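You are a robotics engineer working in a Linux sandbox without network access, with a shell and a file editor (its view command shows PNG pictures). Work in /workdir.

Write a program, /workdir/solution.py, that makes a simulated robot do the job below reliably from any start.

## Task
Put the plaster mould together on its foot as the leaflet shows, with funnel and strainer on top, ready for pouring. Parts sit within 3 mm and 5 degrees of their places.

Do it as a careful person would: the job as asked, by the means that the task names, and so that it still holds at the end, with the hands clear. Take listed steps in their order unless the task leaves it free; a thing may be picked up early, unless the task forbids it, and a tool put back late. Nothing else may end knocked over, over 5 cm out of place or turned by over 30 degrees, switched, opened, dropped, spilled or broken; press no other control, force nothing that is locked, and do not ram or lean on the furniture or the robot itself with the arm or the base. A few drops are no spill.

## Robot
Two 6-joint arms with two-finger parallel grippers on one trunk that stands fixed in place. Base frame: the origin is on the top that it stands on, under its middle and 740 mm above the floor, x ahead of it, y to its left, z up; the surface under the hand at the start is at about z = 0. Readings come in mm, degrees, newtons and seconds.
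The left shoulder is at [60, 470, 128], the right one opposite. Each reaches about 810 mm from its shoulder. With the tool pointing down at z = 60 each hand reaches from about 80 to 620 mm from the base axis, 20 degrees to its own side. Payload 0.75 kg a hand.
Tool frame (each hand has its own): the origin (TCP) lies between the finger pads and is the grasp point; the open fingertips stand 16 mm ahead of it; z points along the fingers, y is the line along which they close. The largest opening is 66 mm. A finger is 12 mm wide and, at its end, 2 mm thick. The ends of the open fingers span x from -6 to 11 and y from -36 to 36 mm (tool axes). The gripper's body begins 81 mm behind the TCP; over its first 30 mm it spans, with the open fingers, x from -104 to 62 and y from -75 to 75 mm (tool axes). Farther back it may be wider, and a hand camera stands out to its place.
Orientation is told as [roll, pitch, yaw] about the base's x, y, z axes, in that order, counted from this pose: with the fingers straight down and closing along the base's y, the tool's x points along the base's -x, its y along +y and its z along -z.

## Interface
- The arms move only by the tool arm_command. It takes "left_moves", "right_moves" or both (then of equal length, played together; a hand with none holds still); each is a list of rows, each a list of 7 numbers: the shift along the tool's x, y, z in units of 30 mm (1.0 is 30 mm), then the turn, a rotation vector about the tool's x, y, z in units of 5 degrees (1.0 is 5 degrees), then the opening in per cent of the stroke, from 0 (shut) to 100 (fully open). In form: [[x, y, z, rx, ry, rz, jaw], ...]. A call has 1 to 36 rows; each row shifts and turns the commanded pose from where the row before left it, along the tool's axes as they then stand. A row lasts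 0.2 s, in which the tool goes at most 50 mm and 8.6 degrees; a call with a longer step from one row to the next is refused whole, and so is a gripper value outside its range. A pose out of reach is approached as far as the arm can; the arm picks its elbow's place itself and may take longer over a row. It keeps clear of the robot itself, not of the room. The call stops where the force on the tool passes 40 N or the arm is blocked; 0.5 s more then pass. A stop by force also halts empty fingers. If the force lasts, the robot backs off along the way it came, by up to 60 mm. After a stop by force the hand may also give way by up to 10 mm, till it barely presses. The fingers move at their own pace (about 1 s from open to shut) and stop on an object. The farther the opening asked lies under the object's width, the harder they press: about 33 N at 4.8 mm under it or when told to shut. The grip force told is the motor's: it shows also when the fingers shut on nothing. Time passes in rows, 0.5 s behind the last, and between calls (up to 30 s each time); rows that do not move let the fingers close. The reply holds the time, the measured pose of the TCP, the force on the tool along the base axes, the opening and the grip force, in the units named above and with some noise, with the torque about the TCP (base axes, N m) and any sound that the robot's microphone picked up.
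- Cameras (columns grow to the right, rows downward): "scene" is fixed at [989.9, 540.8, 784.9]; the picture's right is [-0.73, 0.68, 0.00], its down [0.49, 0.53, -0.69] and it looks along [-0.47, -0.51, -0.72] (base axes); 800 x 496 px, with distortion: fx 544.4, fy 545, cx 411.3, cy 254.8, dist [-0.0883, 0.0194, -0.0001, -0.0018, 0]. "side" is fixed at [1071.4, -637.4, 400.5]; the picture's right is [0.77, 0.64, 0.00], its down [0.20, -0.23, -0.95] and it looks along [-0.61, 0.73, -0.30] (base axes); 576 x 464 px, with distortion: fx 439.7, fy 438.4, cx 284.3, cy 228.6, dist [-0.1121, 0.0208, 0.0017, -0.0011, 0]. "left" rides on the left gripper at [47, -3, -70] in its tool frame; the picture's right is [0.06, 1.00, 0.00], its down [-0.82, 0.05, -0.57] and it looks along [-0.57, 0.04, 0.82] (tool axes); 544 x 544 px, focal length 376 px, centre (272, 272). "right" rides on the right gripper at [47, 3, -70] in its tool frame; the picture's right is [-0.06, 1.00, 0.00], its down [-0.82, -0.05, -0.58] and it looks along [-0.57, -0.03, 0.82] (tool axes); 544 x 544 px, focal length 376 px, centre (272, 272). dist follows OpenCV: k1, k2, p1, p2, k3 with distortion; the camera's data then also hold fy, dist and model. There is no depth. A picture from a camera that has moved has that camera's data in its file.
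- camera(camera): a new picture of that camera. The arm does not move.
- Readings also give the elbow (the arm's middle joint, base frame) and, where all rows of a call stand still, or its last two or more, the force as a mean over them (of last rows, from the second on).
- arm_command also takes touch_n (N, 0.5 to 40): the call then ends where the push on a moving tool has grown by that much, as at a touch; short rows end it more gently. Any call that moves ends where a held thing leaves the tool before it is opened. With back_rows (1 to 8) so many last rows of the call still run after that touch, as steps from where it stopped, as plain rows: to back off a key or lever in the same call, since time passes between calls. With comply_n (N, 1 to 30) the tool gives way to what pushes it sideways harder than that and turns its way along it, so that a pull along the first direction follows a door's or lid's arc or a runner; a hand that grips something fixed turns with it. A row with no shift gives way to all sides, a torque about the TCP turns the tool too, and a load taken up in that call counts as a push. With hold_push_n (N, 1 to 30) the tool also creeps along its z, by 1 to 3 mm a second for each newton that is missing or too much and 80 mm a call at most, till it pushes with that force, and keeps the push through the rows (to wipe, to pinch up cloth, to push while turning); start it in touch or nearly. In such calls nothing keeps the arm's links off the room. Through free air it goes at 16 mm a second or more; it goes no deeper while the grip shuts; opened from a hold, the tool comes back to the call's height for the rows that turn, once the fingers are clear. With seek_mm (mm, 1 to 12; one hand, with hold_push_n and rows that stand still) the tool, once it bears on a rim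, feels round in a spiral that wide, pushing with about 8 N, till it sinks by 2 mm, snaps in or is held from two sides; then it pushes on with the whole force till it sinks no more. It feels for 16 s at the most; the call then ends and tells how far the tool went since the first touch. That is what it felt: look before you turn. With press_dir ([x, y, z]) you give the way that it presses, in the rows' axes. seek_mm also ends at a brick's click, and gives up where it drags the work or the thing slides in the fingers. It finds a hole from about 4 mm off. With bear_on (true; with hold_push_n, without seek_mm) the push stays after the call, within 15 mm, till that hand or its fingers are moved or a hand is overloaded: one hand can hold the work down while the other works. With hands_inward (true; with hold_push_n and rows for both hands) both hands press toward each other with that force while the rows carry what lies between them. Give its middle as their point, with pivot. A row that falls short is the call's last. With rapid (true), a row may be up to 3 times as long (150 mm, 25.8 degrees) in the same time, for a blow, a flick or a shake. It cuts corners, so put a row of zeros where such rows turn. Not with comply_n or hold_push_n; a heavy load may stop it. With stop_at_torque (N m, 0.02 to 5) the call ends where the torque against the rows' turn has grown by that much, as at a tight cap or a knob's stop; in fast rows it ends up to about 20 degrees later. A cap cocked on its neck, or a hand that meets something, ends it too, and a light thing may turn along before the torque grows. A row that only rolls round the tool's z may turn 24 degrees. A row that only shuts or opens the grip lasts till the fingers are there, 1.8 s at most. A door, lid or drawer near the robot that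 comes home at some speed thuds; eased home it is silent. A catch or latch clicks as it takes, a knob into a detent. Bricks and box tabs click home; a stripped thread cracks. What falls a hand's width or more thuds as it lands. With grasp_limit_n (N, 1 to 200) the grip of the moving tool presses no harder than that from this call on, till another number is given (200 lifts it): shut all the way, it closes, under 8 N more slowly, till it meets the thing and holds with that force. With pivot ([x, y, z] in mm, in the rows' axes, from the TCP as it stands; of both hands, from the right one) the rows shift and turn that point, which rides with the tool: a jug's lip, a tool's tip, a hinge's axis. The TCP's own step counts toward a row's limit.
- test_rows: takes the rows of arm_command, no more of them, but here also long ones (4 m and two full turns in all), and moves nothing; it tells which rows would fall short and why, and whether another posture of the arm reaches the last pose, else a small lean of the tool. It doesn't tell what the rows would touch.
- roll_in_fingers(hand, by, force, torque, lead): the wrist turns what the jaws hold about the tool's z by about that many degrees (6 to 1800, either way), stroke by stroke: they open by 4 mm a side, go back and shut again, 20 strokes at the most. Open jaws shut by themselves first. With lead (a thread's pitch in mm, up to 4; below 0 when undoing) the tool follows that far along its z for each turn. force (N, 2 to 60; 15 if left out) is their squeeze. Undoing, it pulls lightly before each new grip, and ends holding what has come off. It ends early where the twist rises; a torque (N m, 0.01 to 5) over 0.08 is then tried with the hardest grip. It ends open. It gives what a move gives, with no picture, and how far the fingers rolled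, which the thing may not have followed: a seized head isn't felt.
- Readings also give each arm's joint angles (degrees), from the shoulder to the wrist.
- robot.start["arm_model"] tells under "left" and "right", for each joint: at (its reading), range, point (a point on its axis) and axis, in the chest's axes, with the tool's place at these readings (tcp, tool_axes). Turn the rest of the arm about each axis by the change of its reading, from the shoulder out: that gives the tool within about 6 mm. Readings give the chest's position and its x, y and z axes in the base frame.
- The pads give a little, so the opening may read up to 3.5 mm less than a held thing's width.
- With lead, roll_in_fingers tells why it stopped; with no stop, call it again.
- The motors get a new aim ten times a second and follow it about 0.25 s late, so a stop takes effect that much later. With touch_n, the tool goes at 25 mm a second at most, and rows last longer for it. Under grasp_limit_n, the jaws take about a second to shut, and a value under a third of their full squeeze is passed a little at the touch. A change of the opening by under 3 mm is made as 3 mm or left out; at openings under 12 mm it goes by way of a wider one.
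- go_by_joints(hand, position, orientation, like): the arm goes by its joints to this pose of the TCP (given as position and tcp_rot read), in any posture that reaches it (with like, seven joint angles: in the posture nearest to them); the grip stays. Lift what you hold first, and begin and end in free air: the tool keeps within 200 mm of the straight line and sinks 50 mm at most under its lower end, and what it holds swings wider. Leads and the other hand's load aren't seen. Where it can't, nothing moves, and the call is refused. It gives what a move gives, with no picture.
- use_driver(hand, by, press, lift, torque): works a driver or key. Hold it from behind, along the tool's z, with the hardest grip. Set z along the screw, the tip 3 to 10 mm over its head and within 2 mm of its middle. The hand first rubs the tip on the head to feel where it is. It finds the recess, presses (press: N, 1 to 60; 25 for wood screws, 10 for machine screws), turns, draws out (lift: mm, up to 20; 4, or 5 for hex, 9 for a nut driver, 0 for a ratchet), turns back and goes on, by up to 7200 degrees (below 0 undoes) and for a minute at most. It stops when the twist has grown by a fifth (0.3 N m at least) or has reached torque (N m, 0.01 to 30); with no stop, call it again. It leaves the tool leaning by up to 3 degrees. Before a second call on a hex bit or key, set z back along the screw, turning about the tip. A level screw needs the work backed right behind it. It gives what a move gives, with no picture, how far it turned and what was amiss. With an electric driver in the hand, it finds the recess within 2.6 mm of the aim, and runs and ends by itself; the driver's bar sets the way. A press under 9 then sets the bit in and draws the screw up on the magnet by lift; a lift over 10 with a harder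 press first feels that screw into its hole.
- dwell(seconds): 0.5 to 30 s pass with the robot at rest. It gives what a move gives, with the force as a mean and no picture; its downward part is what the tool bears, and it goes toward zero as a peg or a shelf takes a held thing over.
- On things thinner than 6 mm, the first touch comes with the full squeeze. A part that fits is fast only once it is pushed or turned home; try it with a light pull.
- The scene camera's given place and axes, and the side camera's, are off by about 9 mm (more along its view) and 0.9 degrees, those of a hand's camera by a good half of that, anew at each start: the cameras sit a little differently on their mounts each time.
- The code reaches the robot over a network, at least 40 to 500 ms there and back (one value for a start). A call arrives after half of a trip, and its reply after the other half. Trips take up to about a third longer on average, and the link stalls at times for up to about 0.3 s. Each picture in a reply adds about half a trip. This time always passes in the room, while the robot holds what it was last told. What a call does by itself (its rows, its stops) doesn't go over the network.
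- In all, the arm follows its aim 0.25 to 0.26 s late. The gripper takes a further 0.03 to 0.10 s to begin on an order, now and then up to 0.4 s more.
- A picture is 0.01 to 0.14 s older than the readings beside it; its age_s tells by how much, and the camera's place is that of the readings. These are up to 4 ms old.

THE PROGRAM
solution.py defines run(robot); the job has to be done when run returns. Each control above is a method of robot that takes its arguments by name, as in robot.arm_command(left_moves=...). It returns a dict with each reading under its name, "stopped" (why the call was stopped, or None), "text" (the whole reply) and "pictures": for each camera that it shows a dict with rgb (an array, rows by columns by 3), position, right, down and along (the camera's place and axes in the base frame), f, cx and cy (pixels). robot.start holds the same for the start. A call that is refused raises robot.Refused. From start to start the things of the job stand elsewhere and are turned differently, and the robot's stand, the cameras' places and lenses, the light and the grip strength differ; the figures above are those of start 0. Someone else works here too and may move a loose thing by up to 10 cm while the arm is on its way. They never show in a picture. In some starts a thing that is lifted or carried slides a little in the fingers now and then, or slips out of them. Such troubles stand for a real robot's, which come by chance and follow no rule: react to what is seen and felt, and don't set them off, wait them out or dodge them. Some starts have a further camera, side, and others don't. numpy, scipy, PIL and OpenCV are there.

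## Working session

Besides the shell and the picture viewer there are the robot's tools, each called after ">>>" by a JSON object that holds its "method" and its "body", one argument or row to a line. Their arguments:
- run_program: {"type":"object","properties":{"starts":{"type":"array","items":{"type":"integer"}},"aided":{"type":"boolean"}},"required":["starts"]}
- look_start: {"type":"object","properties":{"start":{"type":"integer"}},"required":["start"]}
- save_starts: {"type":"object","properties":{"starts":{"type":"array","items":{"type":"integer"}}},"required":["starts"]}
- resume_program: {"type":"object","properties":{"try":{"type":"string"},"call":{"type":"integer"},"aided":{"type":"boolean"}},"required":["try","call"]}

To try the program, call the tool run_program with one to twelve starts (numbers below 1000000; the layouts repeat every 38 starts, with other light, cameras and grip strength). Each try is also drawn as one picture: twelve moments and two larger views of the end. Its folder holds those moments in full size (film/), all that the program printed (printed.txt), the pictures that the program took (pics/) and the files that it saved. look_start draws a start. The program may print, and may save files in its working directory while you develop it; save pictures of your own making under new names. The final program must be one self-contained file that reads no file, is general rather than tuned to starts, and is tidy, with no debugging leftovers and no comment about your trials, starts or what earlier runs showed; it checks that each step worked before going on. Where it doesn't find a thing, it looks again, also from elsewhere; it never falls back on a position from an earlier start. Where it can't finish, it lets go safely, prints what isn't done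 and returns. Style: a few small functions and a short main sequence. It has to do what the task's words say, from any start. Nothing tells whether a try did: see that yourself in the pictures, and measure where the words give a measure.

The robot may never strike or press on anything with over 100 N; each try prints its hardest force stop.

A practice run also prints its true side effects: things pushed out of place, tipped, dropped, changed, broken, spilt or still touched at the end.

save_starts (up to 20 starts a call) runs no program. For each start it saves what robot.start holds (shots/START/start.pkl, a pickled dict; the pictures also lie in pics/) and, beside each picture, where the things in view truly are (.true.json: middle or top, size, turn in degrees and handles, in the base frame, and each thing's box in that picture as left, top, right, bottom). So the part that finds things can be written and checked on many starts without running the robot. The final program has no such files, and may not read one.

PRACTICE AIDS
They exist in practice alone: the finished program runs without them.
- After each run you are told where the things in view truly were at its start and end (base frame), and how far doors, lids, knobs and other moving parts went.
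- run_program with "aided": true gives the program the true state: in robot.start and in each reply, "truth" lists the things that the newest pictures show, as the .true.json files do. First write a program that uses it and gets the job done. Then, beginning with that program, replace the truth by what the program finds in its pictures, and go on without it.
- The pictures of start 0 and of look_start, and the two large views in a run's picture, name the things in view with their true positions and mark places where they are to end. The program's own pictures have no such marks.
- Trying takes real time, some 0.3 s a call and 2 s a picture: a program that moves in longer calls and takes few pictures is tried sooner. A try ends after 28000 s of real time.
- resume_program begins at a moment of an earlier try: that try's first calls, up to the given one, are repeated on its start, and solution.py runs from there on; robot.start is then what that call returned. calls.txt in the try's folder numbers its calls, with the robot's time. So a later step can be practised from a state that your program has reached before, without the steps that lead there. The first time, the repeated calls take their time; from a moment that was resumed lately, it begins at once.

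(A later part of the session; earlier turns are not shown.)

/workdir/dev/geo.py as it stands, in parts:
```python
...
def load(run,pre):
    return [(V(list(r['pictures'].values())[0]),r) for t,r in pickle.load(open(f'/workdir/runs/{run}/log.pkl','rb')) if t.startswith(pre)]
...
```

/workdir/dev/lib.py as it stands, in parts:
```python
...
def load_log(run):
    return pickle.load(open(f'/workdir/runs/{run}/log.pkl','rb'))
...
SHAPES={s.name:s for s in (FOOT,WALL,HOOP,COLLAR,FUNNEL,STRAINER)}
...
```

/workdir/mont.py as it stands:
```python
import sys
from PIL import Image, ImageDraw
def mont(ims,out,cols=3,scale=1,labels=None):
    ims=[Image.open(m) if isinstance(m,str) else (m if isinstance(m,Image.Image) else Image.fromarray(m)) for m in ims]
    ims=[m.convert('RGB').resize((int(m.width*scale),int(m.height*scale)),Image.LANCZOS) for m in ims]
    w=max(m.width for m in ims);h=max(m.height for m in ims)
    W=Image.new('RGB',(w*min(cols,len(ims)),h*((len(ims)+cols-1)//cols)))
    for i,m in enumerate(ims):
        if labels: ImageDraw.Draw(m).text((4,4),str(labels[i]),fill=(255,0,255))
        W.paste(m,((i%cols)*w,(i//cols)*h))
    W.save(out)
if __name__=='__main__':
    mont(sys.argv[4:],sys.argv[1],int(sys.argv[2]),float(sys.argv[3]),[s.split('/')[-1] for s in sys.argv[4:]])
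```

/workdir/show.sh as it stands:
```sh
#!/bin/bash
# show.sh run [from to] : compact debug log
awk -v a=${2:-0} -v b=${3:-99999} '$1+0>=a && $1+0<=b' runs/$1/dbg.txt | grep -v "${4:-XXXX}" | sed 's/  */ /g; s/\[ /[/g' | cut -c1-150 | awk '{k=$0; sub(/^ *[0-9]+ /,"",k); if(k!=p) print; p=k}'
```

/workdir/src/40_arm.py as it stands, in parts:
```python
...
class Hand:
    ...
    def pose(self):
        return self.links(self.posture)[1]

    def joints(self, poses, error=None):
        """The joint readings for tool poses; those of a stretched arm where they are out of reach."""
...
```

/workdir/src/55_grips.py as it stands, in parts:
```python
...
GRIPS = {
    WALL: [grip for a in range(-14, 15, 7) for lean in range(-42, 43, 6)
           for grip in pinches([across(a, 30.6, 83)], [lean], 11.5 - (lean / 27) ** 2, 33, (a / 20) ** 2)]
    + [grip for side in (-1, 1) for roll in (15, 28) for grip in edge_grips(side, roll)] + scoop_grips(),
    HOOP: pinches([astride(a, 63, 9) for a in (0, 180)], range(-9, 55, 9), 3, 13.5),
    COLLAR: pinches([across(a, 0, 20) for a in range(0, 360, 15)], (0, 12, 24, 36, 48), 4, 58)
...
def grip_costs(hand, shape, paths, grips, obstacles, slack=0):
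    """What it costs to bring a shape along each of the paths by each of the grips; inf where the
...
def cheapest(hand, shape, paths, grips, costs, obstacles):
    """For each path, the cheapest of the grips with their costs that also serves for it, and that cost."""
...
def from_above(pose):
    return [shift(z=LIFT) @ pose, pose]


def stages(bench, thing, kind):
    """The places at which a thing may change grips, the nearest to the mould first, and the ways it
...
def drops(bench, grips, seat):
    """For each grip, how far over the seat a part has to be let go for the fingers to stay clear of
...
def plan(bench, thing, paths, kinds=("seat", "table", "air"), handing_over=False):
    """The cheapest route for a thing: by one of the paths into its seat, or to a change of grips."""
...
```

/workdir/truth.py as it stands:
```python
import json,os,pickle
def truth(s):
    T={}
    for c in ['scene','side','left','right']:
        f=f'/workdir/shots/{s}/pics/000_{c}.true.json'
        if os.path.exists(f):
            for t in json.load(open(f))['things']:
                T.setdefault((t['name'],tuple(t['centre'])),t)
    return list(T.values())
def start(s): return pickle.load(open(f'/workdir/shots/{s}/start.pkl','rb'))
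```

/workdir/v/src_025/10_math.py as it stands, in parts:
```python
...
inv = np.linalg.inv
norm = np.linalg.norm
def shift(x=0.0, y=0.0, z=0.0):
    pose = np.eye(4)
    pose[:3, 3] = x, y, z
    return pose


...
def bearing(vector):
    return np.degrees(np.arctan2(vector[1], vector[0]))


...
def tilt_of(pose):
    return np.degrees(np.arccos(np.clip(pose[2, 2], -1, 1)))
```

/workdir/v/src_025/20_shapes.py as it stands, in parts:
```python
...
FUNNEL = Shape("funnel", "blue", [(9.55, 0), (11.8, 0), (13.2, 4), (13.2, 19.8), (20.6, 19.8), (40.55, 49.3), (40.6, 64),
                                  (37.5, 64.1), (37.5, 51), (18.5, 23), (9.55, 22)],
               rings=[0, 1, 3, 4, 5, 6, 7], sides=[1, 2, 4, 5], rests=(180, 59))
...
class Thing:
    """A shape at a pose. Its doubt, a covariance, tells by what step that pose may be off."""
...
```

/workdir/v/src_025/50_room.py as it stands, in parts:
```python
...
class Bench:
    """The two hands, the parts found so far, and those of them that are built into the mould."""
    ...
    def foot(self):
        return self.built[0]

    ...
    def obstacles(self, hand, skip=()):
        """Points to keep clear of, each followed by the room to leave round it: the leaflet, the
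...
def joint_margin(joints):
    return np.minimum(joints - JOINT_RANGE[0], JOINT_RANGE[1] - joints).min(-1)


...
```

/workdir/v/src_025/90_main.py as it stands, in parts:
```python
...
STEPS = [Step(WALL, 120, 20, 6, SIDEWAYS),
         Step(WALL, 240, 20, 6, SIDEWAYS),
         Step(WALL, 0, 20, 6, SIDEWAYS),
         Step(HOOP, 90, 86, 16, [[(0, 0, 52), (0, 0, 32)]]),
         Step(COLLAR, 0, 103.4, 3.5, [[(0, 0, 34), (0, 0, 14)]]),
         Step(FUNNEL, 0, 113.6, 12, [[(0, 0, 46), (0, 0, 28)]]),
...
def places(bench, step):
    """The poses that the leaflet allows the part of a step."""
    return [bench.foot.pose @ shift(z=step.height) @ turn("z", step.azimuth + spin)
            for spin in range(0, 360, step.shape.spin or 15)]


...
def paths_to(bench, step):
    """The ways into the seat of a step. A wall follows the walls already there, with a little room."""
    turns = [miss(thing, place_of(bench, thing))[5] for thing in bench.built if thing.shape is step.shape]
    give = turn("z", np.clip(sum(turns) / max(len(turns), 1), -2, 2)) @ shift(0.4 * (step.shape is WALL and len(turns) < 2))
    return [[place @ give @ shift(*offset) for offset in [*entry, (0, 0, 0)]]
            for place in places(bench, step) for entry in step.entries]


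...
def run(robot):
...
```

```bash
cd /workdir; ./show.sh 026_start102 850 1500 "survey\|built\|sight\|jaw" | cut -c1-120 | awk 'NR<=26 || /END/'
```

```text
 851 PLAN funnel air right cost 4.58 grip az -136 lean 48 goal [400. 175. 230.] yaw 160.0 tilt 90.0 call 313
 883 PLAN funnel air left cost 4.90 grip az 30 lean 180 goal [470. 85. 230.] yaw -70.0 tilt 90.0 call 317
 922 PLAN funnel air left cost 4.89 grip az 30 lean 180 goal [470. 85. 230.] yaw -70.0 tilt 90.0 call 330
 939 PLAN funnel seat right cost 3.18 grip az -166 lean 48 goal [472.8 85. 113.6] yaw -15.0 tilt 0.0 call 332
 972 PLAN none funnel [466.5 85.7 218.2] yaw 143.4 tilt 91.7
 972 TROUBLE no grip takes the funnel to its place call 346
 986 PLAN none funnel [467.2 86. 217.2] yaw 166.4 tilt 91.3
 986 TROUBLE no grip takes the funnel to its place call 351
 996 PLAN none funnel [467.2 86.2 216.4] yaw 175.6 tilt 90.9
 996 TROUBLE no grip takes the funnel to its place call 354
 1005 PLAN none funnel [467. 86.2 215.6] yaw -176.6 tilt 90.6
 1005 TROUBLE no grip takes the funnel to its place call 357
 1021 PLAN none funnel [467.1 86.5 214.8] yaw -170.5 tilt 90.3
 1021 TROUBLE no grip takes the funnel to its place call 360
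 1031 PLAN none funnel [467.2 86.7 214.5] yaw -168.5 tilt 90.3
 1031 TROUBLE no grip takes the funnel to its place call 363
 1041 PLAN none funnel [467.3 87. 214.2] yaw -162.8 tilt 90.0
 1041 TROUBLE no grip takes the funnel to its place call 366
 1050 PLAN none funnel [467.4 87. 213.9] yaw -161.2 tilt 90.0
 1050 TROUBLE no grip takes the funnel to its place call 369
 1065 PLAN none funnel [467.5 87.3 213.7] yaw -160.1 tilt 89.9
 1065 TROUBLE no grip takes the funnel to its place call 372
 1075 PLAN none funnel [467.5 87.2 213.8] yaw -165.3 tilt 90.1
 1075 TROUBLE no grip takes the funnel to its place call 375
 1084 PLAN none funnel [467.6 87.2 213.9] yaw -166.8 tilt 90.2
 1084 TROUBLE no grip takes the funnel to its place call 378
 1454 END cpu 363 views 149
```

```bash
cd /workdir/dev; cat >> lib.py <<'E'
def bench_at(run,n):
    """A Bench as it stood at view n of a run."""
    L=[e for e in load_log(run) if e['n']<=n]; e=L[-1]; M=[m for m in pickle.load(open(f'/workdir/runs/{run}/moves.pkl','rb')) if m['call']<=e['call']]
    class Rb: pass
    rb=Rb(); rb.start=start(int(run.split('start')[1])%38); b=Bench(rb)
    b.things=[Thing(SHAPES[t[0]],t[1]) for t in e['things']]
    b.built=sorted([t for t,x in zip(b.things,e['things']) if x[2]],key=lambda t:round(t.pose[2,3]/5)); b.middle=b.foot.pose[1,3]
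    for t in b.built[1:]: t.step=min([s for s in STEPS if s.shape is t.shape],key=lambda s:min(norm(p-t.pose) for p in places(b,s)))
    b.spots={(x,y,0) for x in range(340,661,20) for y in range(-560,561,20) if abs(y-b.middle)<130}
    for h in b.hands:
        x=[x for x in L if x['side']==h.side][-1]; m=[m for m in M if m['side']==h.side][-1]; h.error,h.mount=x['error'],x['mount']; p=m['read']
        h.reading=dict(h.reading);h.reading[h.side+'_position']=p[:3,3];h.reading[h.side+'_tcp_rot']=Rotation.from_matrix(p[:3,:3]*[-1,1,-1]).as_euler('xyz',degrees=True)
        for t,y in zip(b.things,e['things']):
            if y[3 if h.side==e['side'] else 4]:
                h.load=t; h.grasp=inv(t.pose)@h.pose; h.grip=min(GRIPS[t.shape],key=lambda g:norm((g.held-h.grasp)*[30,30,30,1])); h.reading[h.side+'_width']=h.grip.width
    return b
def say(r): return 'none' if not r.hand else '%s %s %.2f az %.0f lean %.0f goal %s'%(r.kind,r.hand.side,r.cost,bearing(r.grip.pose[:3,3]),180-tilt_of(r.grip.pose),r.path[-1][:3,3].round())
E
cat > /tmp/a.py <<'E'
import sys; sys.path.insert(0,'.')
from lib import *
L=load_log('026_start102'); n=[e['n'] for e in L if 346<=e['call']<=350]; print(n)
b=bench_at('026_start102',n[0]); h=b.hands[1]; t=h.load; P=paths_to(b,STEPS[5]); print(h.posture,h.error,b.hands[0].error)
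print(say(plan(b,t,P)))
print(np.max([joint_margin(h.joints(np.array(p)@h.grasp)).min() for p in P]))
pl,tu=stages(b,t,'air'); ob=b.obstacles(None,[t]); g=[h.grip._replace(pose=h.grasp)]
fin=np.array([g.cost for g in GRIPS[FUNNEL]])+drops(b,GRIPS[FUNNEL],P[0][-1])+grip_costs(h.other,FUNNEL,P,GRIPS[FUNNEL],b.obstacles(None,[t,*b.built])).min(0); print(np.isfinite(fin).sum())
for p in pl:
    paths=[from_above(shift(*p)@x) for x in tu]
    print(p,np.flatnonzero(np.isfinite(grip_costs(h,FUNNEL,paths,g,ob)[:,0])),np.flatnonzero(np.isfinite(cheapest(h.other,FUNNEL,paths,GRIPS[FUNNEL],fin,ob)[1])))
E
python /tmp/a.py
```

```text
[111]
[ 44.15  27.46  86.31 137.51  35.17 125.05] [-0.65 -0.35  0.42  2.95 -2.8   3.53 -2.93 -7.54  1.95] [-0.37 -0.36  0.08  0.96 -2.25 -2.86 -3.86 -4.8  -2.21]
seat right 1.15 az -166 lean 48 goal [473.  85. 114.]
-1.8532542087872628
192
(470, np.float64(85.01118350208976), 230) [3 4] [ 8  9 10 11 12 13 14 15]
(470, np.float64(-4.988816497910236), 230) [0 3 4] [ 8  9 10 11 12 13 14 15]
(400, np.float64(85.01118350208976), 230) [3 4] [ 8  9 10 11 12 13 14 15]
(470, np.float64(175.01118350208975), 230) [4] [ 0  1  2  3  8  9 10 11 12 13 14 15]
(470, np.float64(-84.98881649791024), 160) [0 3 4 7] [ 8  9 10 11 12 13 14 15]
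(400, np.float64(-4.988816497910236), 230) [3 4] [ 8  9 10 11 12 13 14 15]
(470, np.float64(255.01118350208975), 160) [] [ 0  1  2  3  8  9 10 11 12 13 14 15]
(400, np.float64(-84.98881649791024), 160) [3 4 7] [ 8  9 10 11 12 13 14 15]
(400, np.float64(175.01118350208975), 230) [4] [ 0  1  2  3  8  9 10 11 12 13 14 15]
(400, np.float64(255.01118350208975), 160) [] [ 0  1  2  3  8  9 10 11 12 13 14 15]
(470, np.float64(-84.98881649791024), 230) [0 3 4] [ 8  9 10 11 12 13 14 15]
(400, np.float64(-84.98881649791024), 230) [3 4 7] [ 8  9 10 11 12 13 14 15]
(470, np.float64(255.01118350208975), 230) [] [ 0  1  2  3  8  9 10 11 12 13 14 15]
(400, np.float64(255.01118350208975), 230) [] [ 0  1  2  3  8  9 10 11 12 13 14 15]
```

```bash
cd /workdir && wc -l src/*.py && cat mk.sh b.sh && cat src/40_arm.py
```

```text
   86 src/10_math.py
  136 src/20_shapes.py
  252 src/30_vision.py
  129 src/35_find.py
  163 src/40_arm.py
  176 src/50_room.py
  209 src/55_grips.py
  163 src/60_look.py
  150 src/70_skills.py
  172 src/90_main.py
 1636 total
#!/bin/bash
cd /workdir; cat src/[1-9]*.py dev/dbg.py "$@" > solution.py; python -c "import ast;ast.parse(open('solution.py').read())"
#!/bin/bash
cat "$@" > /workdir/solution.py
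# ---------------------------------------------------------------- the arms

UPPER_ARM, FOREARM, HAND_LENGTH, ELBOW_BEND = 305.94, 300.0, 199.8, 11.31
JOINT_RANGE = np.array([[-100, -75, 36, -165, 12, -168], [100, 66, 160, 165, 121, 168]])
FRICTION_LEAD = np.array([[-0.12, -1.3, -0.25, -0.2, -0.4, -0.05], [0.15, 0.35, 0.35, 0.05, -0.1, 0.1]])
MOST_TRIM = np.array([0.35, 1.2, 1.0, 0.8, 0.8, 0.8])
ARM_DOUBT = doubt(0.8, 0.8, 0.8, 3, 3, 2, 8, 8, 4)
MOUNT_DOUBT = doubt(1.2, 1.2, 1.2, 0.3, 0.3, 0.3)
CAMERA_MOUNTS = {"left": make_pose(rotation((-28.09, -26.45, 83.63)), (47.22, -2.81, -69.89)),
                 "right": make_pose(rotation((-26.89, -28.54, 90.22)), (47.47, 2.78, -69.43))}
FULL_OPENING = 66.0
AS_READ = np.zeros(9)


class Trouble(Exception):
    """A step did not work."""


def euler(order, angles):
    turns = Rotation.from_euler(order, angles.reshape(-1, len(order)), degrees=True)
    return turns.as_matrix().reshape(*angles.shape[:-1], 3, 3)


def spread(start, end, count):
    """So many poses along the straight way from start to end, slow at both ends."""
    step = step_between(start, end, start[:3, 3])
    return np.array([nudged(start, share * step, start[:3, 3]) for share in eased(count)])


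def eased(count):
    return np.sin(np.linspace(0, np.pi / 2, count + 1)[1:]) ** 2


class Hand:
    """One arm with its gripper and camera. Poses are true ones: the readings, corrected by the
    arm's error (six joint offsets and a shift of its base), which is learnt from the pictures."""

    def __init__(self, robot, side):
        self.robot, self.side, self.reading = robot, side, robot.start
        self.shoulder = np.add(robot.start["arm_model"][side]["point"][1], robot.start["chest position"])
        self.aim, self.error, self.doubt = self.read_pose, AS_READ, ARM_DOUBT
        self.sag, self.trim = np.zeros(6), np.zeros(6)
        self.opening, self.load, self.grip, self.grasp = FULL_OPENING, None, None, None
        self.last_view, self.other = View(robot.start["pictures"][side]), None
        self.mount = fit_mount(self.last_view, CAMERA_MOUNTS[side], self.width)[0]

    @property
    def width(self):
        return self.reading[self.side + "_width"]

    @property
    def read_pose(self):
        axes = euler("xyz", np.array(self.reading[self.side + "_tcp_rot"])) * [-1, 1, -1]
        return make_pose(axes, self.reading[self.side + "_position"])

    @property
    def posture(self):
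        return self.joints(self.read_pose, AS_READ)

    @property
    def pose(self):
        return self.links(self.posture)[1]

    def joints(self, poses, error=None):
        """The joint readings for tool poses; those of a stretched arm where they are out of reach."""
        error = self.error if error is None else error
        x, y, z = np.moveaxis(poses[..., :3, 3] - HAND_LENGTH * poses[..., :3, 2] - self.shoulder - error[6:], -1, 0)
        swivel, slant = np.arctan2(y, x), np.arctan2(np.hypot(x, y), z)
        reach = np.sqrt(x * x + y * y + z * z).clip(10, UPPER_ARM + FOREARM - 5.5)
        upper = slant - np.arccos((UPPER_ARM ** 2 + reach ** 2 - FOREARM ** 2) / (2 * UPPER_ARM * reach))
        fore = slant + np.arccos((FOREARM ** 2 + reach ** 2 - UPPER_ARM ** 2) / (2 * FOREARM * reach))
        x, y, z = np.moveaxis(poses[..., :3, :3], (-2, -1), (0, 1))
        x, y = x * np.cos(swivel) + y * np.sin(swivel), y * np.cos(swivel) - x * np.sin(swivel)
        x, z = x * np.cos(fore) - z * np.sin(fore), z * np.cos(fore) + x * np.sin(fore)
        angles = [swivel, upper, fore - upper, np.arctan2(y[2], x[2]), np.arccos(z[2].clip(-1, 1)), np.arctan2(z[1], -z[0])]
        return np.degrees(np.stack(angles, -1)) + [0, -ELBOW_BEND, ELBOW_BEND, 0, 0, 0] - error[:6]

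    def links(self, joints, error=None):
        """The elbow's places and the tool's poses for joint readings."""
        error = self.error if error is None else error
        joints = joints + error[:6] + [0, ELBOW_BEND, -ELBOW_BEND, 0, 0, 0]
        upper = euler("ZY", joints[..., :2])
        fore, elbow = upper @ euler("Y", joints[..., 2:3]), self.shoulder + error[6:] + UPPER_ARM * upper[..., 2]
        poses = np.zeros((*joints.shape[:-1], 4, 4)) + np.eye(4)
        poses[..., :3, :3] = fore @ euler("ZYZ", joints[..., 3:])
        poses[..., :3, 3] = elbow + FOREARM * fore[..., 2] + HAND_LENGTH * poses[..., :3, 2]
        return elbow, poses

    def send(self, aims):
        """Commands these poses, one a row."""
        steps = inv(np.array([self.aim, *aims[:-1]])) @ aims
        jaw = 100 * min(self.opening, FULL_OPENING) / FULL_OPENING
        rows = [[*(step[:3, 3] / 30).tolist(), *(rotation_vector(step) / 5).tolist(), float(jaw)] for step in steps]
        for first in range(0, len(rows), 36):
            self.reading = self.robot.arm_command(**{self.side + "_moves": rows[first:first + 36]})
            self.aim = self.read_pose if self.reading["stopped"] else aims[first:first + 36][-1]
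            if self.load:
                self.load.pose = self.pose @ inv(self.grasp)
            if self.reading["stopped"]:
                raise Trouble(self.reading["stopped"].split(";")[0])

    def follow(self, path, free=True):
        """Goes through these postures, each command leading by what friction would hold back.
        What a move in free air falls short by is trimmed out of the next one."""
        side, aims = np.full(6, 0.5), []
        for before, joints in zip([self.posture, *path], path):
            side = np.clip(side + (joints - before) / 0.2, 0, 1)
            aims.append(joints + self.sag + self.trim + FRICTION_LEAD[0] * (1 - side) + FRICTION_LEAD[1] * side)
        self.send(self.links(np.array(aims), AS_READ)[1])
        if free and norm((self.links(path[-1])[1] - self.pose)[:3, 3]) > 35:
            self.aim = self.read_pose
            raise Trouble(f"the {self.side} arm falls short")
        self.trim = np.clip(self.trim + 0.4 * free * (path[-1] - self.posture).clip(-1, 1), -MOST_TRIM, MOST_TRIM)

    def swing(self, corners):
        """Goes by its joints through these postures. At the end, in free air, the trim tells how the arm sags."""
        path = [self.posture]
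        for corner in corners:
            poses = self.links(np.linspace(path[-1], corner, 11))[1]
            steps = np.array([step_between(a, b, a[:3, 3]) for a, b in zip(poses, poses[1:])])
            count = int(10 * max(norm(steps[:, :3], axis=1).max() / 20, norm(steps[:, 3:], axis=1).max() / 4.5)) + 3
            path += list(path[-1] + (corner - path[-1]) * eased(count)[:, None])
        self.follow(np.array(path[1:]))
        sag = np.clip(self.sag + self.trim + 0.25 * (path[-1] - self.posture).clip(-2, 2), -2 * MOST_TRIM, 2 * MOST_TRIM)
        self.sag, self.trim = sag, np.zeros(6)

    def slide(self, goal, pace=10.0, free=True):
        """Goes straight to the goal, by about pace mm a row."""
        step = step_between(self.pose, goal, self.pose[:3, 3])
        count = int(max(norm(step[:3]) / pace, norm(step[3:]) / 3)) + 3
        self.follow(self.joints(spread(self.pose, goal, count)), free)

    def settle(self, goal, within=1.4):
        """Goes to a goal in free air, and again if it fell short."""
        for _ in range(3):
            self.slide(goal)
            if norm((goal - self.pose)[:3, 3] * [1, 1, 0.45]) < within:
                break

    def set_opening(self, opening):
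        self.opening = opening
        self.send(np.array([self.aim] * 7))

    def view(self):
        """A new picture, with the place of its camera as far as the arm's error is known."""
        view = View(self.robot.camera(camera=self.side)["pictures"][self.side])
        posture = self.joints(view.pose @ inv(CAMERA_MOUNTS[self.side]), AS_READ)
        view.pose = view.expected = self.links(posture)[1] @ self.mount
        view.slope = 10 * np.array([step_between(view.pose, self.links(posture, self.error + step)[1] @ self.mount, view.pivot)
                                    for step in np.eye(9) / 10]).T
        view.doubt = view.slope @ self.doubt @ view.slope.T + MOUNT_DOUBT
        view.blockers = [Thing(Gripper(self.width, 1.5), inv(self.mount)),
                         Thing(Gripper(self.other.width, 3), inv(view.pose) @ self.other.pose)]
        self.last_view = view
        return view

    def learn(self, view):
        """Corrects the arm's error by a view that was fitted to things of known pose."""
        gain = self.doubt @ view.slope.T @ inv(view.doubt)
        self.error = self.error + gain @ step_between(view.expected, view.pose, view.expected[:3, 3])
        self.doubt = self.doubt - gain @ (view.doubt - view.doubt_left[:6, :6]) @ gain.T + 0.004 * ARM_DOUBT
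```

```bash
cd /workdir && cat src/55_grips.py src/90_main.py
```

```text
# ---------------------------------------------------------------- choosing grips and routes

Grip = namedtuple("Grip", "pose held width opening lead_in cost seats")
Route = namedtuple("Route", "cost hand grip path kind")
STAND_OFF, LIFT, DETOUR_COST, DEAD_END_COST = 45, 25, 1.5, 20


def pinches(frames, leans, depth, width, cost=0.0, seats=True):
    """Grips that come along the z of each frame, close along its y and lean about that. The
    fingertips go depth beyond the frame's origin."""
    poses = [(frame @ turn("y", lean) @ turn("z", flip) @ shift(-3.6, 0, depth - 16), lean)
             for frame in frames for lean in leans for flip in (0, 180)]
    return [Grip(pose, pose, width, min(width + 16, FULL_OPENING), pose @ shift(z=-26), cost + (lean / 30) ** 2, seats)
            for pose, lean in poses]


def across(azimuth, radius, z):
    """A frame that looks down on a part and closes along its radius."""
    return turn("z", azimuth) @ shift(radius, 0, z) @ turn("x", 180) @ turn("z", 90)


def astride(azimuth, radius, z):
    """A frame that looks down on a lug or handle and closes across it."""
    return turn("z", azimuth) @ shift(radius, 0, z) @ turn("y", 180)


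def edge_grips(side, roll):
    """Grips for a wall on its back: they come down steeply on one edge, and it rolls into line."""
    frame = across(45 * side, 41.5, 37)
    grips = pinches([frame @ turn("y", 90 * side)], range(-36, 37, 18), 6, 19, roll / 20, seats=False)
    steeper = nudged(np.eye(4), np.array([0, 0, 0, 0, 0, roll * side]), frame[:3, 3])
    return [grip._replace(pose=steeper @ grip.pose, lead_in=steeper @ grip.lead_in, opening=40) for grip in grips]


def scoop_grips():
    """Grips for a wall on its face: one fingertip slides along the table and under its upper end,
    which tips up into line."""
    tip = shift(11.4, 0, 75.5)
    grips = pinches([tip @ turn("y", 31) @ across(0, FULL_OPENING / 2, 0)], [0], 0, 31, 5, seats=False)
    held = pinches([tip @ across(0, 21, 0)], [0], 0, 31)
    return [grip._replace(held=level.pose, lead_in=shift(3, 0, 18) @ grip.pose, opening=FULL_OPENING)
            for grip, level in zip(grips, held)]


FLIP = turn("x", 180)
GRIPS = {
    WALL: [grip for a in range(-14, 15, 7) for lean in range(-42, 43, 6)
           for grip in pinches([across(a, 30.6, 83)], [lean], 11.5 - (lean / 27) ** 2, 33, (a / 20) ** 2)]
    + [grip for side in (-1, 1) for roll in (15, 28) for grip in edge_grips(side, roll)] + scoop_grips(),
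    HOOP: pinches([astride(a, 63, 9) for a in (0, 180)], range(-9, 55, 9), 3, 13.5),
    COLLAR: pinches([across(a, 0, 20) for a in range(0, 360, 15)], (0, 12, 24, 36, 48), 4, 58)
    + pinches([across(a, 0, 17) @ FLIP for a in range(0, 360, 15)], (0, 24, 48, 70, 90), 4, 58, seats=False),
    FUNNEL: pinches([across(a, 39, 60) for a in range(0, 360, 30)], range(-48, 49, 12), 6, 4)
    + pinches([across(a, 0, 9) @ FLIP for a in range(0, 360, 30)], (0, 20, 40, 60, 80), 4, 26.8, seats=False),
    STRAINER: pinches([astride(0, 58, 18)], range(-36, 55, 9), 3, 11.8)
    + pinches([astride(0, 82, 17) @ FLIP], range(-45, 46, 15), 2, 11.8, seats=False),
}


def grip_costs(hand, shape, paths, grips, obstacles, slack=0):
    """What it costs to bring a shape along each of the paths by each of the grips; inf where the
    hand cannot follow a path, or has no room at its end. A hand that has made its grip is allowed
    more slack."""
    slack += 4 * bool(hand.load)
    grasps, openings = np.array([grip.pose for grip in grips]), np.array([grip.opening for grip in grips])
    poses, *before = np.swapaxes(paths, 0, 1)[::-1, :, None]
    tools = poses @ grasps
    joints = hand.joints(np.array([tools, tools @ shift(z=-STAND_OFF), *(pose @ grasps for pose in before)]))
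    margin = joint_margin(joints).min(0)
    floors = (poses[..., 2, :3] @ shape.hull.T).min(-1) + poses[..., 2, 3]
    tips = tools[..., 2, :] @ (3.6, 0, 16, 1) - 5 * abs(tools[..., 2, 0]) - (openings / 2 + 2) * abs(tools[..., 2, 1])
    costs = np.where((margin > -slack) & (tips > floors - 1 - slack / 2), np.maximum(0, 1 - margin / 12), np.inf)
    rows, columns = np.nonzero(np.isfinite(costs))
    bare = copy.copy(hand)
    bare.load = None
    for first in range(0, len(rows), 100):
        row, column = rows[first:first + 100], columns[first:first + 100]
        gap = np.minimum(*(clearance(bare, stage[row, column], openings[column], obstacles) for stage in joints[:2]))
        costs[row, column] += np.where(gap > 4 - slack, np.maximum(0, 1 - gap / 20), np.inf)
    return costs


def cheapest(hand, shape, paths, grips, costs, obstacles):
    """For each path, the cheapest of the grips with their costs that also serves for it, and that cost."""
    usable = np.flatnonzero(np.isfinite(costs))
    if not len(usable):
        return [None] * len(paths), np.full(len(paths), np.inf)
    held = [grips[k]._replace(pose=grips[k].held) for k in usable]
    totals = grip_costs(hand, shape, paths, held, obstacles) + costs[usable]
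    return [grips[k] for k in usable[totals.argmin(1)]], totals.min(1)


def from_above(pose):
    return [shift(z=LIFT) @ pose, pose]


def stages(bench, thing, kind):
    """The places at which a thing may change grips, the nearest to the mould first, and the ways it
    may be turned there: level in the air, at rest on the bare table, or put aside just as it is."""
    if kind == "air":
        places = [(x, bench.middle + y, z) for x in (400, 470) for y in (-170, -90, 0, 90, 170) for z in (160, 230)]
        turns = [turn("z", yaw) @ turn("y", 90) @ turn("z", spin) for yaw in (-110, -70, 70, 110) for spin in (0, 90, 180, 270)]
        turns += [turn("z", yaw) for yaw in range(0, 360, 30) if thing.shape is WALL]
    else:
        places, rest = sorted(bench.spots), thing.pose if kind == "aside" else thing.shape.rests[0]
        turns = [turn("z", yaw) @ thing.shape.grounded(rest) for yaw in range(0, 360, 15)]
    others, chosen = bench.obstacles(None, [thing])[:, :3], []
    room = norm(apply(turns[0], thing.shape.hull)[:, :2], axis=1).max() + 16
    for place in sorted(places, key=lambda place: norm(place - bench.foot.pivot) + 0.3 * norm(place - thing.pivot)):
        gap = norm((others - place)[:, :2], axis=1)[others[:, 2] > place[2] - 70].min(initial=999)
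        if gap > room and all(norm(np.subtract(place, old)) > 35 for old in chosen):
            chosen.append(place)
    return chosen[:20], turns


def detours(bench, thing, kind, starts, finishes):
    """The routes to a change of grips. starts and finishes tell, for each hand, what each grip
    costs before and after that."""
    shape, (places, turns), obstacles = thing.shape, stages(bench, thing, kind), bench.obstacles(None, [thing])
    for rank, place in enumerate(places):
        paths = [from_above(shift(*place) @ pose) for pose in turns]
        after = {hand: cheapest(hand, shape, paths, GRIPS[shape], finishes[hand], obstacles)[1] for hand in bench.hands}
        for hand, grips, costs in starts:
            chosen, totals = cheapest(hand, shape, paths, grips, costs, obstacles)
            totals += after[hand.other] if kind == "air" else np.minimum(np.minimum(*after.values()), DEAD_END_COST)
            totals += DETOUR_COST + rank / 30 + bench.whims(1)
            yield Route(totals.min(), hand, chosen[totals.argmin()], paths[totals.argmin()], kind)


def awkwardness(bench, poses, obstacles):
    """How ill each of the poses suits a wall that lies on its face and is to be scooped up."""
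    scoops = np.min([grip_costs(hand, WALL, poses[:, None], scoop_grips(), obstacles) for hand in bench.hands], (0, 2))
    wrists, middles = (poses @ (0, 0, 250, 1))[:, :3], (poses @ (*WALL.middle, 1))[:, None, :2]
    stretch = np.min([norm(wrists - hand.shoulder, axis=1) for hand in bench.hands], 0)
    crowding = np.maximum(0, 66 - norm(obstacles[:, :2] - middles, axis=2).min(1))
    astray = norm(np.array(sorted(bench.spots))[:, :2] - middles, axis=2).min(1)
    return np.minimum(scoops, 3) + np.maximum(0, stretch - 560) / 60 + (crowding / 20) ** 2 + astray / 60


def shoves(bench, thing, way):
    """The routes that push a lying wall from one way, along an arc, to where it is easier to grip."""
    frame, obstacles = shift(17, 0, 43) @ turn("x", way), surroundings(bench, thing, bench.hands[0])
    grips = pinches([frame @ shift(y=63) @ turn("y", -90) @ turn("z", 90)], (-15, 0, 15), 0, 28)
    arcs = [(radius, length) for radius in (-400, -130, -70, 70, 130, 400) for length in (45, 70, 95, 120)]
    paths = np.array([[nudged(thing.pose, np.r_[0, 0, 0, 0, 0, -np.degrees(share * length / radius)],
                              apply(thing.pose @ frame, (0, 0, radius))) for share in eased(30)] for radius, length in arcs])
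    effort = sum(awkwardness(bench, paths[:, stage], obstacles) for stage in (16, 20, 24))
    effort += np.array(arcs)[:, 1] / 60 + bench.whims(len(arcs))
    for hand in bench.hands:
        rolls = hand.joints(paths[:, [0, -1], None] @ np.array([grip.pose for grip in grips]))[..., 5]
        before = grip_costs(hand, WALL, [from_above(thing.pose)], grips, obstacles) + [grip.cost for grip in grips]
        costs = before + grip_costs(hand, WALL, paths, grips, obstacles) + effort[:, None]
        costs[abs(rolls[:, 1] - rolls[:, 0]) > 180] = np.inf
        path, grip = np.unravel_index(costs.argmin(), costs.shape)
        yield Route(costs.min(), hand, grips[grip], paths[path], "shove")


def surroundings(bench, thing, hand):
    """What to keep clear of in gripping a thing. A wall that lies on the table is gripped so low
    that the boards count too."""
    in_mould = norm((thing.pivot - bench.foot.pivot)[:2]) < 50
    obstacles = bench.obstacles(hand if hand.other.load else None, [thing] + bench.built * bool(in_mould))
    floor = apply(thing.pose, thing.shape.hull)[:, 2].min()
    if thing.shape is WALL and tilt_of(thing.pose) > 45 and floor < BOARD_TOP / 2:
        boards = [(x, y, floor + BOARD_TOP, 0) for x, y, _ in bench.boards if norm(thing.pivot[:2] - (x, y)) < 160]
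        return np.vstack([obstacles, *boards])
    return obstacles


def drops(bench, grips, seat):
    """For each grip, how far over the seat a part has to be let go for the fingers to stay clear of
    the mould; inf if that is too far."""
    skin = np.vstack([apply(inv(seat) @ place_of(bench, thing), thing.shape.skin) for thing in bench.built[-2:]])

    def clear(grip, drop):
        return not Gripper(grip.width, 0).contains(apply(inv(shift(z=drop - 1) @ grip.held), skin)).any()

    return np.array([next((drop for drop in (0, 1.5, 3) if grip.seats and clear(grip, drop)), np.inf) for grip in grips])


def plan(bench, thing, paths, kinds=("seat", "table", "air"), handing_over=False):
    """The cheapest route for a thing: by one of the paths into its seat, or to a change of grips."""
    shape, grips, beside = thing.shape, GRIPS[thing.shape], bench.obstacles(None, [thing, *bench.built])
    own = np.array([grip.cost for grip in grips]) + bench.whims(len(grips))
    holders, routes = [hand for hand in bench.hands if hand.load is thing], [Route(np.inf, None, None, None, None)]
    misfit = drops(bench, grips, paths[0][-1]) / 2
    if holders and not handing_over:
        starts = [(hand, [hand.grip._replace(held=hand.grasp)], np.zeros(1)) for hand in holders]
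        misfit_now = drops(bench, [holders[0].grip], paths[0][-1]) / 2
    else:
        misfit_now, lift = misfit, [from_above(thing.pose)]
        starts = [(hand, grips, own + grip_costs(hand, shape, lift, grips, surroundings(bench, thing, hand))[0])
                  for hand in bench.hands if not hand.load]
    for kind in kinds:
        if kind == "seat":
            for hand, choice, costs in starts:
                chosen, totals = cheapest(hand, shape, paths, choice, costs + misfit_now, beside)
                routes.append(Route(totals.min(), hand, chosen[totals.argmin()], paths[totals.argmin()], kind))
        else:
            finishes = {hand: own + misfit + grip_costs(hand, shape, paths, grips, beside).min(0) for hand in bench.hands}
            routes += detours(bench, thing, kind, starts, finishes)
        best = min(routes, key=lambda route: route.cost)
        if best.cost < (3 + bench.setbacks / 2 if kind == "seat" and not holders else DEAD_END_COST):
            break
    if not best.hand and not holders and shape is WALL and thing.pose[2, 0] > 0.9 and bench.spots:
        routes += [route for way in range(0, 360, 90) for route in shoves(bench, thing, way)]
    return min(routes, key=lambda route: route.cost)


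# ---------------------------------------------------------------- the job

Step = namedtuple("Step", "shape azimuth height depth entries")
SIDEWAYS = [[(48, 34 * side, 28), (14, 3 * side, 20), (0.8, 0, 18)] for side in (-1, 0, 1)]
STEPS = [Step(WALL, 120, 20, 6, SIDEWAYS),
         Step(WALL, 240, 20, 6, SIDEWAYS),
         Step(WALL, 0, 20, 6, SIDEWAYS),
         Step(HOOP, 90, 86, 16, [[(0, 0, 52), (0, 0, 32)]]),
         Step(COLLAR, 0, 103.4, 3.5, [[(0, 0, 34), (0, 0, 14)]]),
         Step(FUNNEL, 0, 113.6, 12, [[(0, 0, 46), (0, 0, 28)]]),
         Step(STRAINER, 90, 167, 7, [[(0, 0, 38), (0, 0, 19)]])]
MOST_TROUBLES = 30


def steps_left(bench):
    return [step for step in STEPS if all(thing.step is not step for thing in bench.built)]


def places(bench, step):
    """The poses that the leaflet allows the part of a step."""
    return [bench.foot.pose @ shift(z=step.height) @ turn("z", step.azimuth + spin)
            for spin in range(0, 360, step.shape.spin or 15)]


def place_of(bench, thing):
    return min(places(bench, thing.step), key=lambda place: norm(place - thing.pose)) if thing.step else thing.pose


def paths_to(bench, step):
    """The ways into the seat of a step. A wall follows the walls already there, with a little room."""
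    turns = [miss(thing, place_of(bench, thing))[5] for thing in bench.built if thing.shape is step.shape]
    give = turn("z", np.clip(sum(turns) / max(len(turns), 1), -2, 2)) @ shift(0.4 * (step.shape is WALL and len(turns) < 2))
    return [[place @ give @ shift(*offset) for offset in [*entry, (0, 0, 0)]]
            for place in places(bench, step) for entry in step.entries]


def first_route(bench, step, paths):
    """The part to use for a step, and its route."""
    held = [hand.load for hand in bench.hands if hand.load]
    if not held:
        survey(bench, step.shape)
    spare = held or [thing for thing in bench.loose if thing.shape is step.shape]
    for thing in sorted(spare, key=lambda thing: norm(thing.pivot - apply(paths[0][-1], step.shape.middle))):
        route = plan(bench, thing, paths)
        if route.hand:
            return thing, route
    for thing in spare:
        bench.forget(thing)
    raise Trouble(f"no grip takes the {step.shape.name} to its place")


def install(bench, step):
    """Takes a part, changes grips as often as its route asks, and puts it into its seat."""
    paths = paths_to(bench, step)
    thing, route = first_route(bench, step, paths)
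    for _ in range(10):
        hand, handing_over = route.hand, False
        if not hand:
            break
        if route.kind == "shove":
            shove(bench, thing, route)
            thing, route = first_route(bench, step, paths)
            continue
        if hand.load is not thing:
            take(bench, hand, thing, route.grip)
        elif route.kind == "table":
            set_down(bench, hand, route.path)
        elif route.kind == "air":
            travel(bench, hand, route.path[-1] @ hand.grasp)
            check_hold(hand)
            handing_over = True
        else:
            return fit_in(bench, hand, route.path, step)
        route = plan(bench, thing, paths, handing_over=handing_over)
    raise Trouble(f"no grip takes the {step.shape.name} to its place")


def astray(bench, thing):
    """Whether a built part is seen to be out of its place."""
    off = miss(thing, place_of(bench, thing))
    play = min(1.9 + 0.3 * bench.setbacks, 2.8) if thing.shape is STRAINER else 3
    return thing.seen > 60 and (thing.score < 0.42 or norm(off[:2]) > play or abs(off[2]) > 2.2 or norm(off[3:]) > 4)


def misplaced(bench):
    """The built parts that are out of their places, by a view from each hand."""
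    wrong = bench.built[1:]
    for hand in bench.hands:
        locate(bench, hand, 8)
    for _ in range(2):
        measure(bench, wrong)
        wrong = [thing for thing in bench.built[1:] if astray(bench, thing)]
    return wrong


def inspect(bench):
    """Checks the mould, looking again from elsewhere in case of doubt. A part that is out of its
    place counts as loose again, unless others hold it."""
    doubtful = misplaced(bench)
    for hand in bench.hands if doubtful else ():
        hand.opening = FULL_OPENING
        travel(bench, hand, *viewpoints(bench, hand, doubtful[-1], [hand.other.pose]))
    wrong = misplaced(bench) if doubtful else []
    free = [thing for thing in wrong if thing.shape in (bench.built[-1].shape, HOOP)]
    for thing in free:
        bench.built.remove(thing)
        thing.step = None
        if not any(sight(bench, hand.last_view, thing, 20, 10) for hand in bench.hands):
            bench.forget(thing)
    if free:
        raise Trouble(f"the {free[0].shape.name} is not in its place")
    return wrong


def attempt(bench, action, *arguments):
    """Does something that the job can go on without."""
    try:
        action(bench, *arguments)
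    except (Trouble, bench.robot.Refused) as trouble:
        print("Trouble:", trouble)


def put_aside(bench):
    for hand in bench.hands:
        if hand.load:
            route = plan(bench, hand.load, paths_to(bench, steps_left(bench)[0]), ("table", "aside"))
            if route.hand:
                set_down(bench, hand, route.path)


def recover(bench, trouble):
    bench.setbacks += 1
    for hand in bench.hands:
        attempt(bench, back_off, hand)
    if isinstance(trouble, MouldAstray):
        find_mould(bench)
    if bench.setbacks % 4 == 0:
        put_aside(bench)


def assemble(bench):
    """Does the steps that are left. Gives the parts that are out of place and cannot be got at."""
    if not bench.built:
        find_foot(bench)
    wrong = inspect(bench) if not steps_left(bench) else []
    while steps_left(bench):
        install(bench, steps_left(bench)[0])
        wrong, bench.setbacks = inspect(bench), 0
    return wrong


def withdraw(bench):
    """Puts down what is still held and takes both hands clear."""
    attempt(bench, put_aside)
    for hand in 2 * bench.hands:
        attempt(bench, travel, hand, home(hand))


def run(robot):
    bench, troubles, wrong = Bench(robot), [], []
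    while len(troubles) < MOST_TROUBLES and sum(isinstance(trouble, NotFound) for trouble in troubles) < 2:
        try:
            if troubles:
                recover(bench, troubles[-1])
            wrong = assemble(bench)
            break
        except (Trouble, robot.Refused) as trouble:
            print("Trouble:", trouble)
            troubles.append(trouble)
    withdraw(bench)
    undone = [step.shape.name for step in steps_left(bench)] + [thing.shape.name for thing in wrong]
    print("Not in place: " + ", ".join(undone) if undone else "The mould is ready for pouring.")
```

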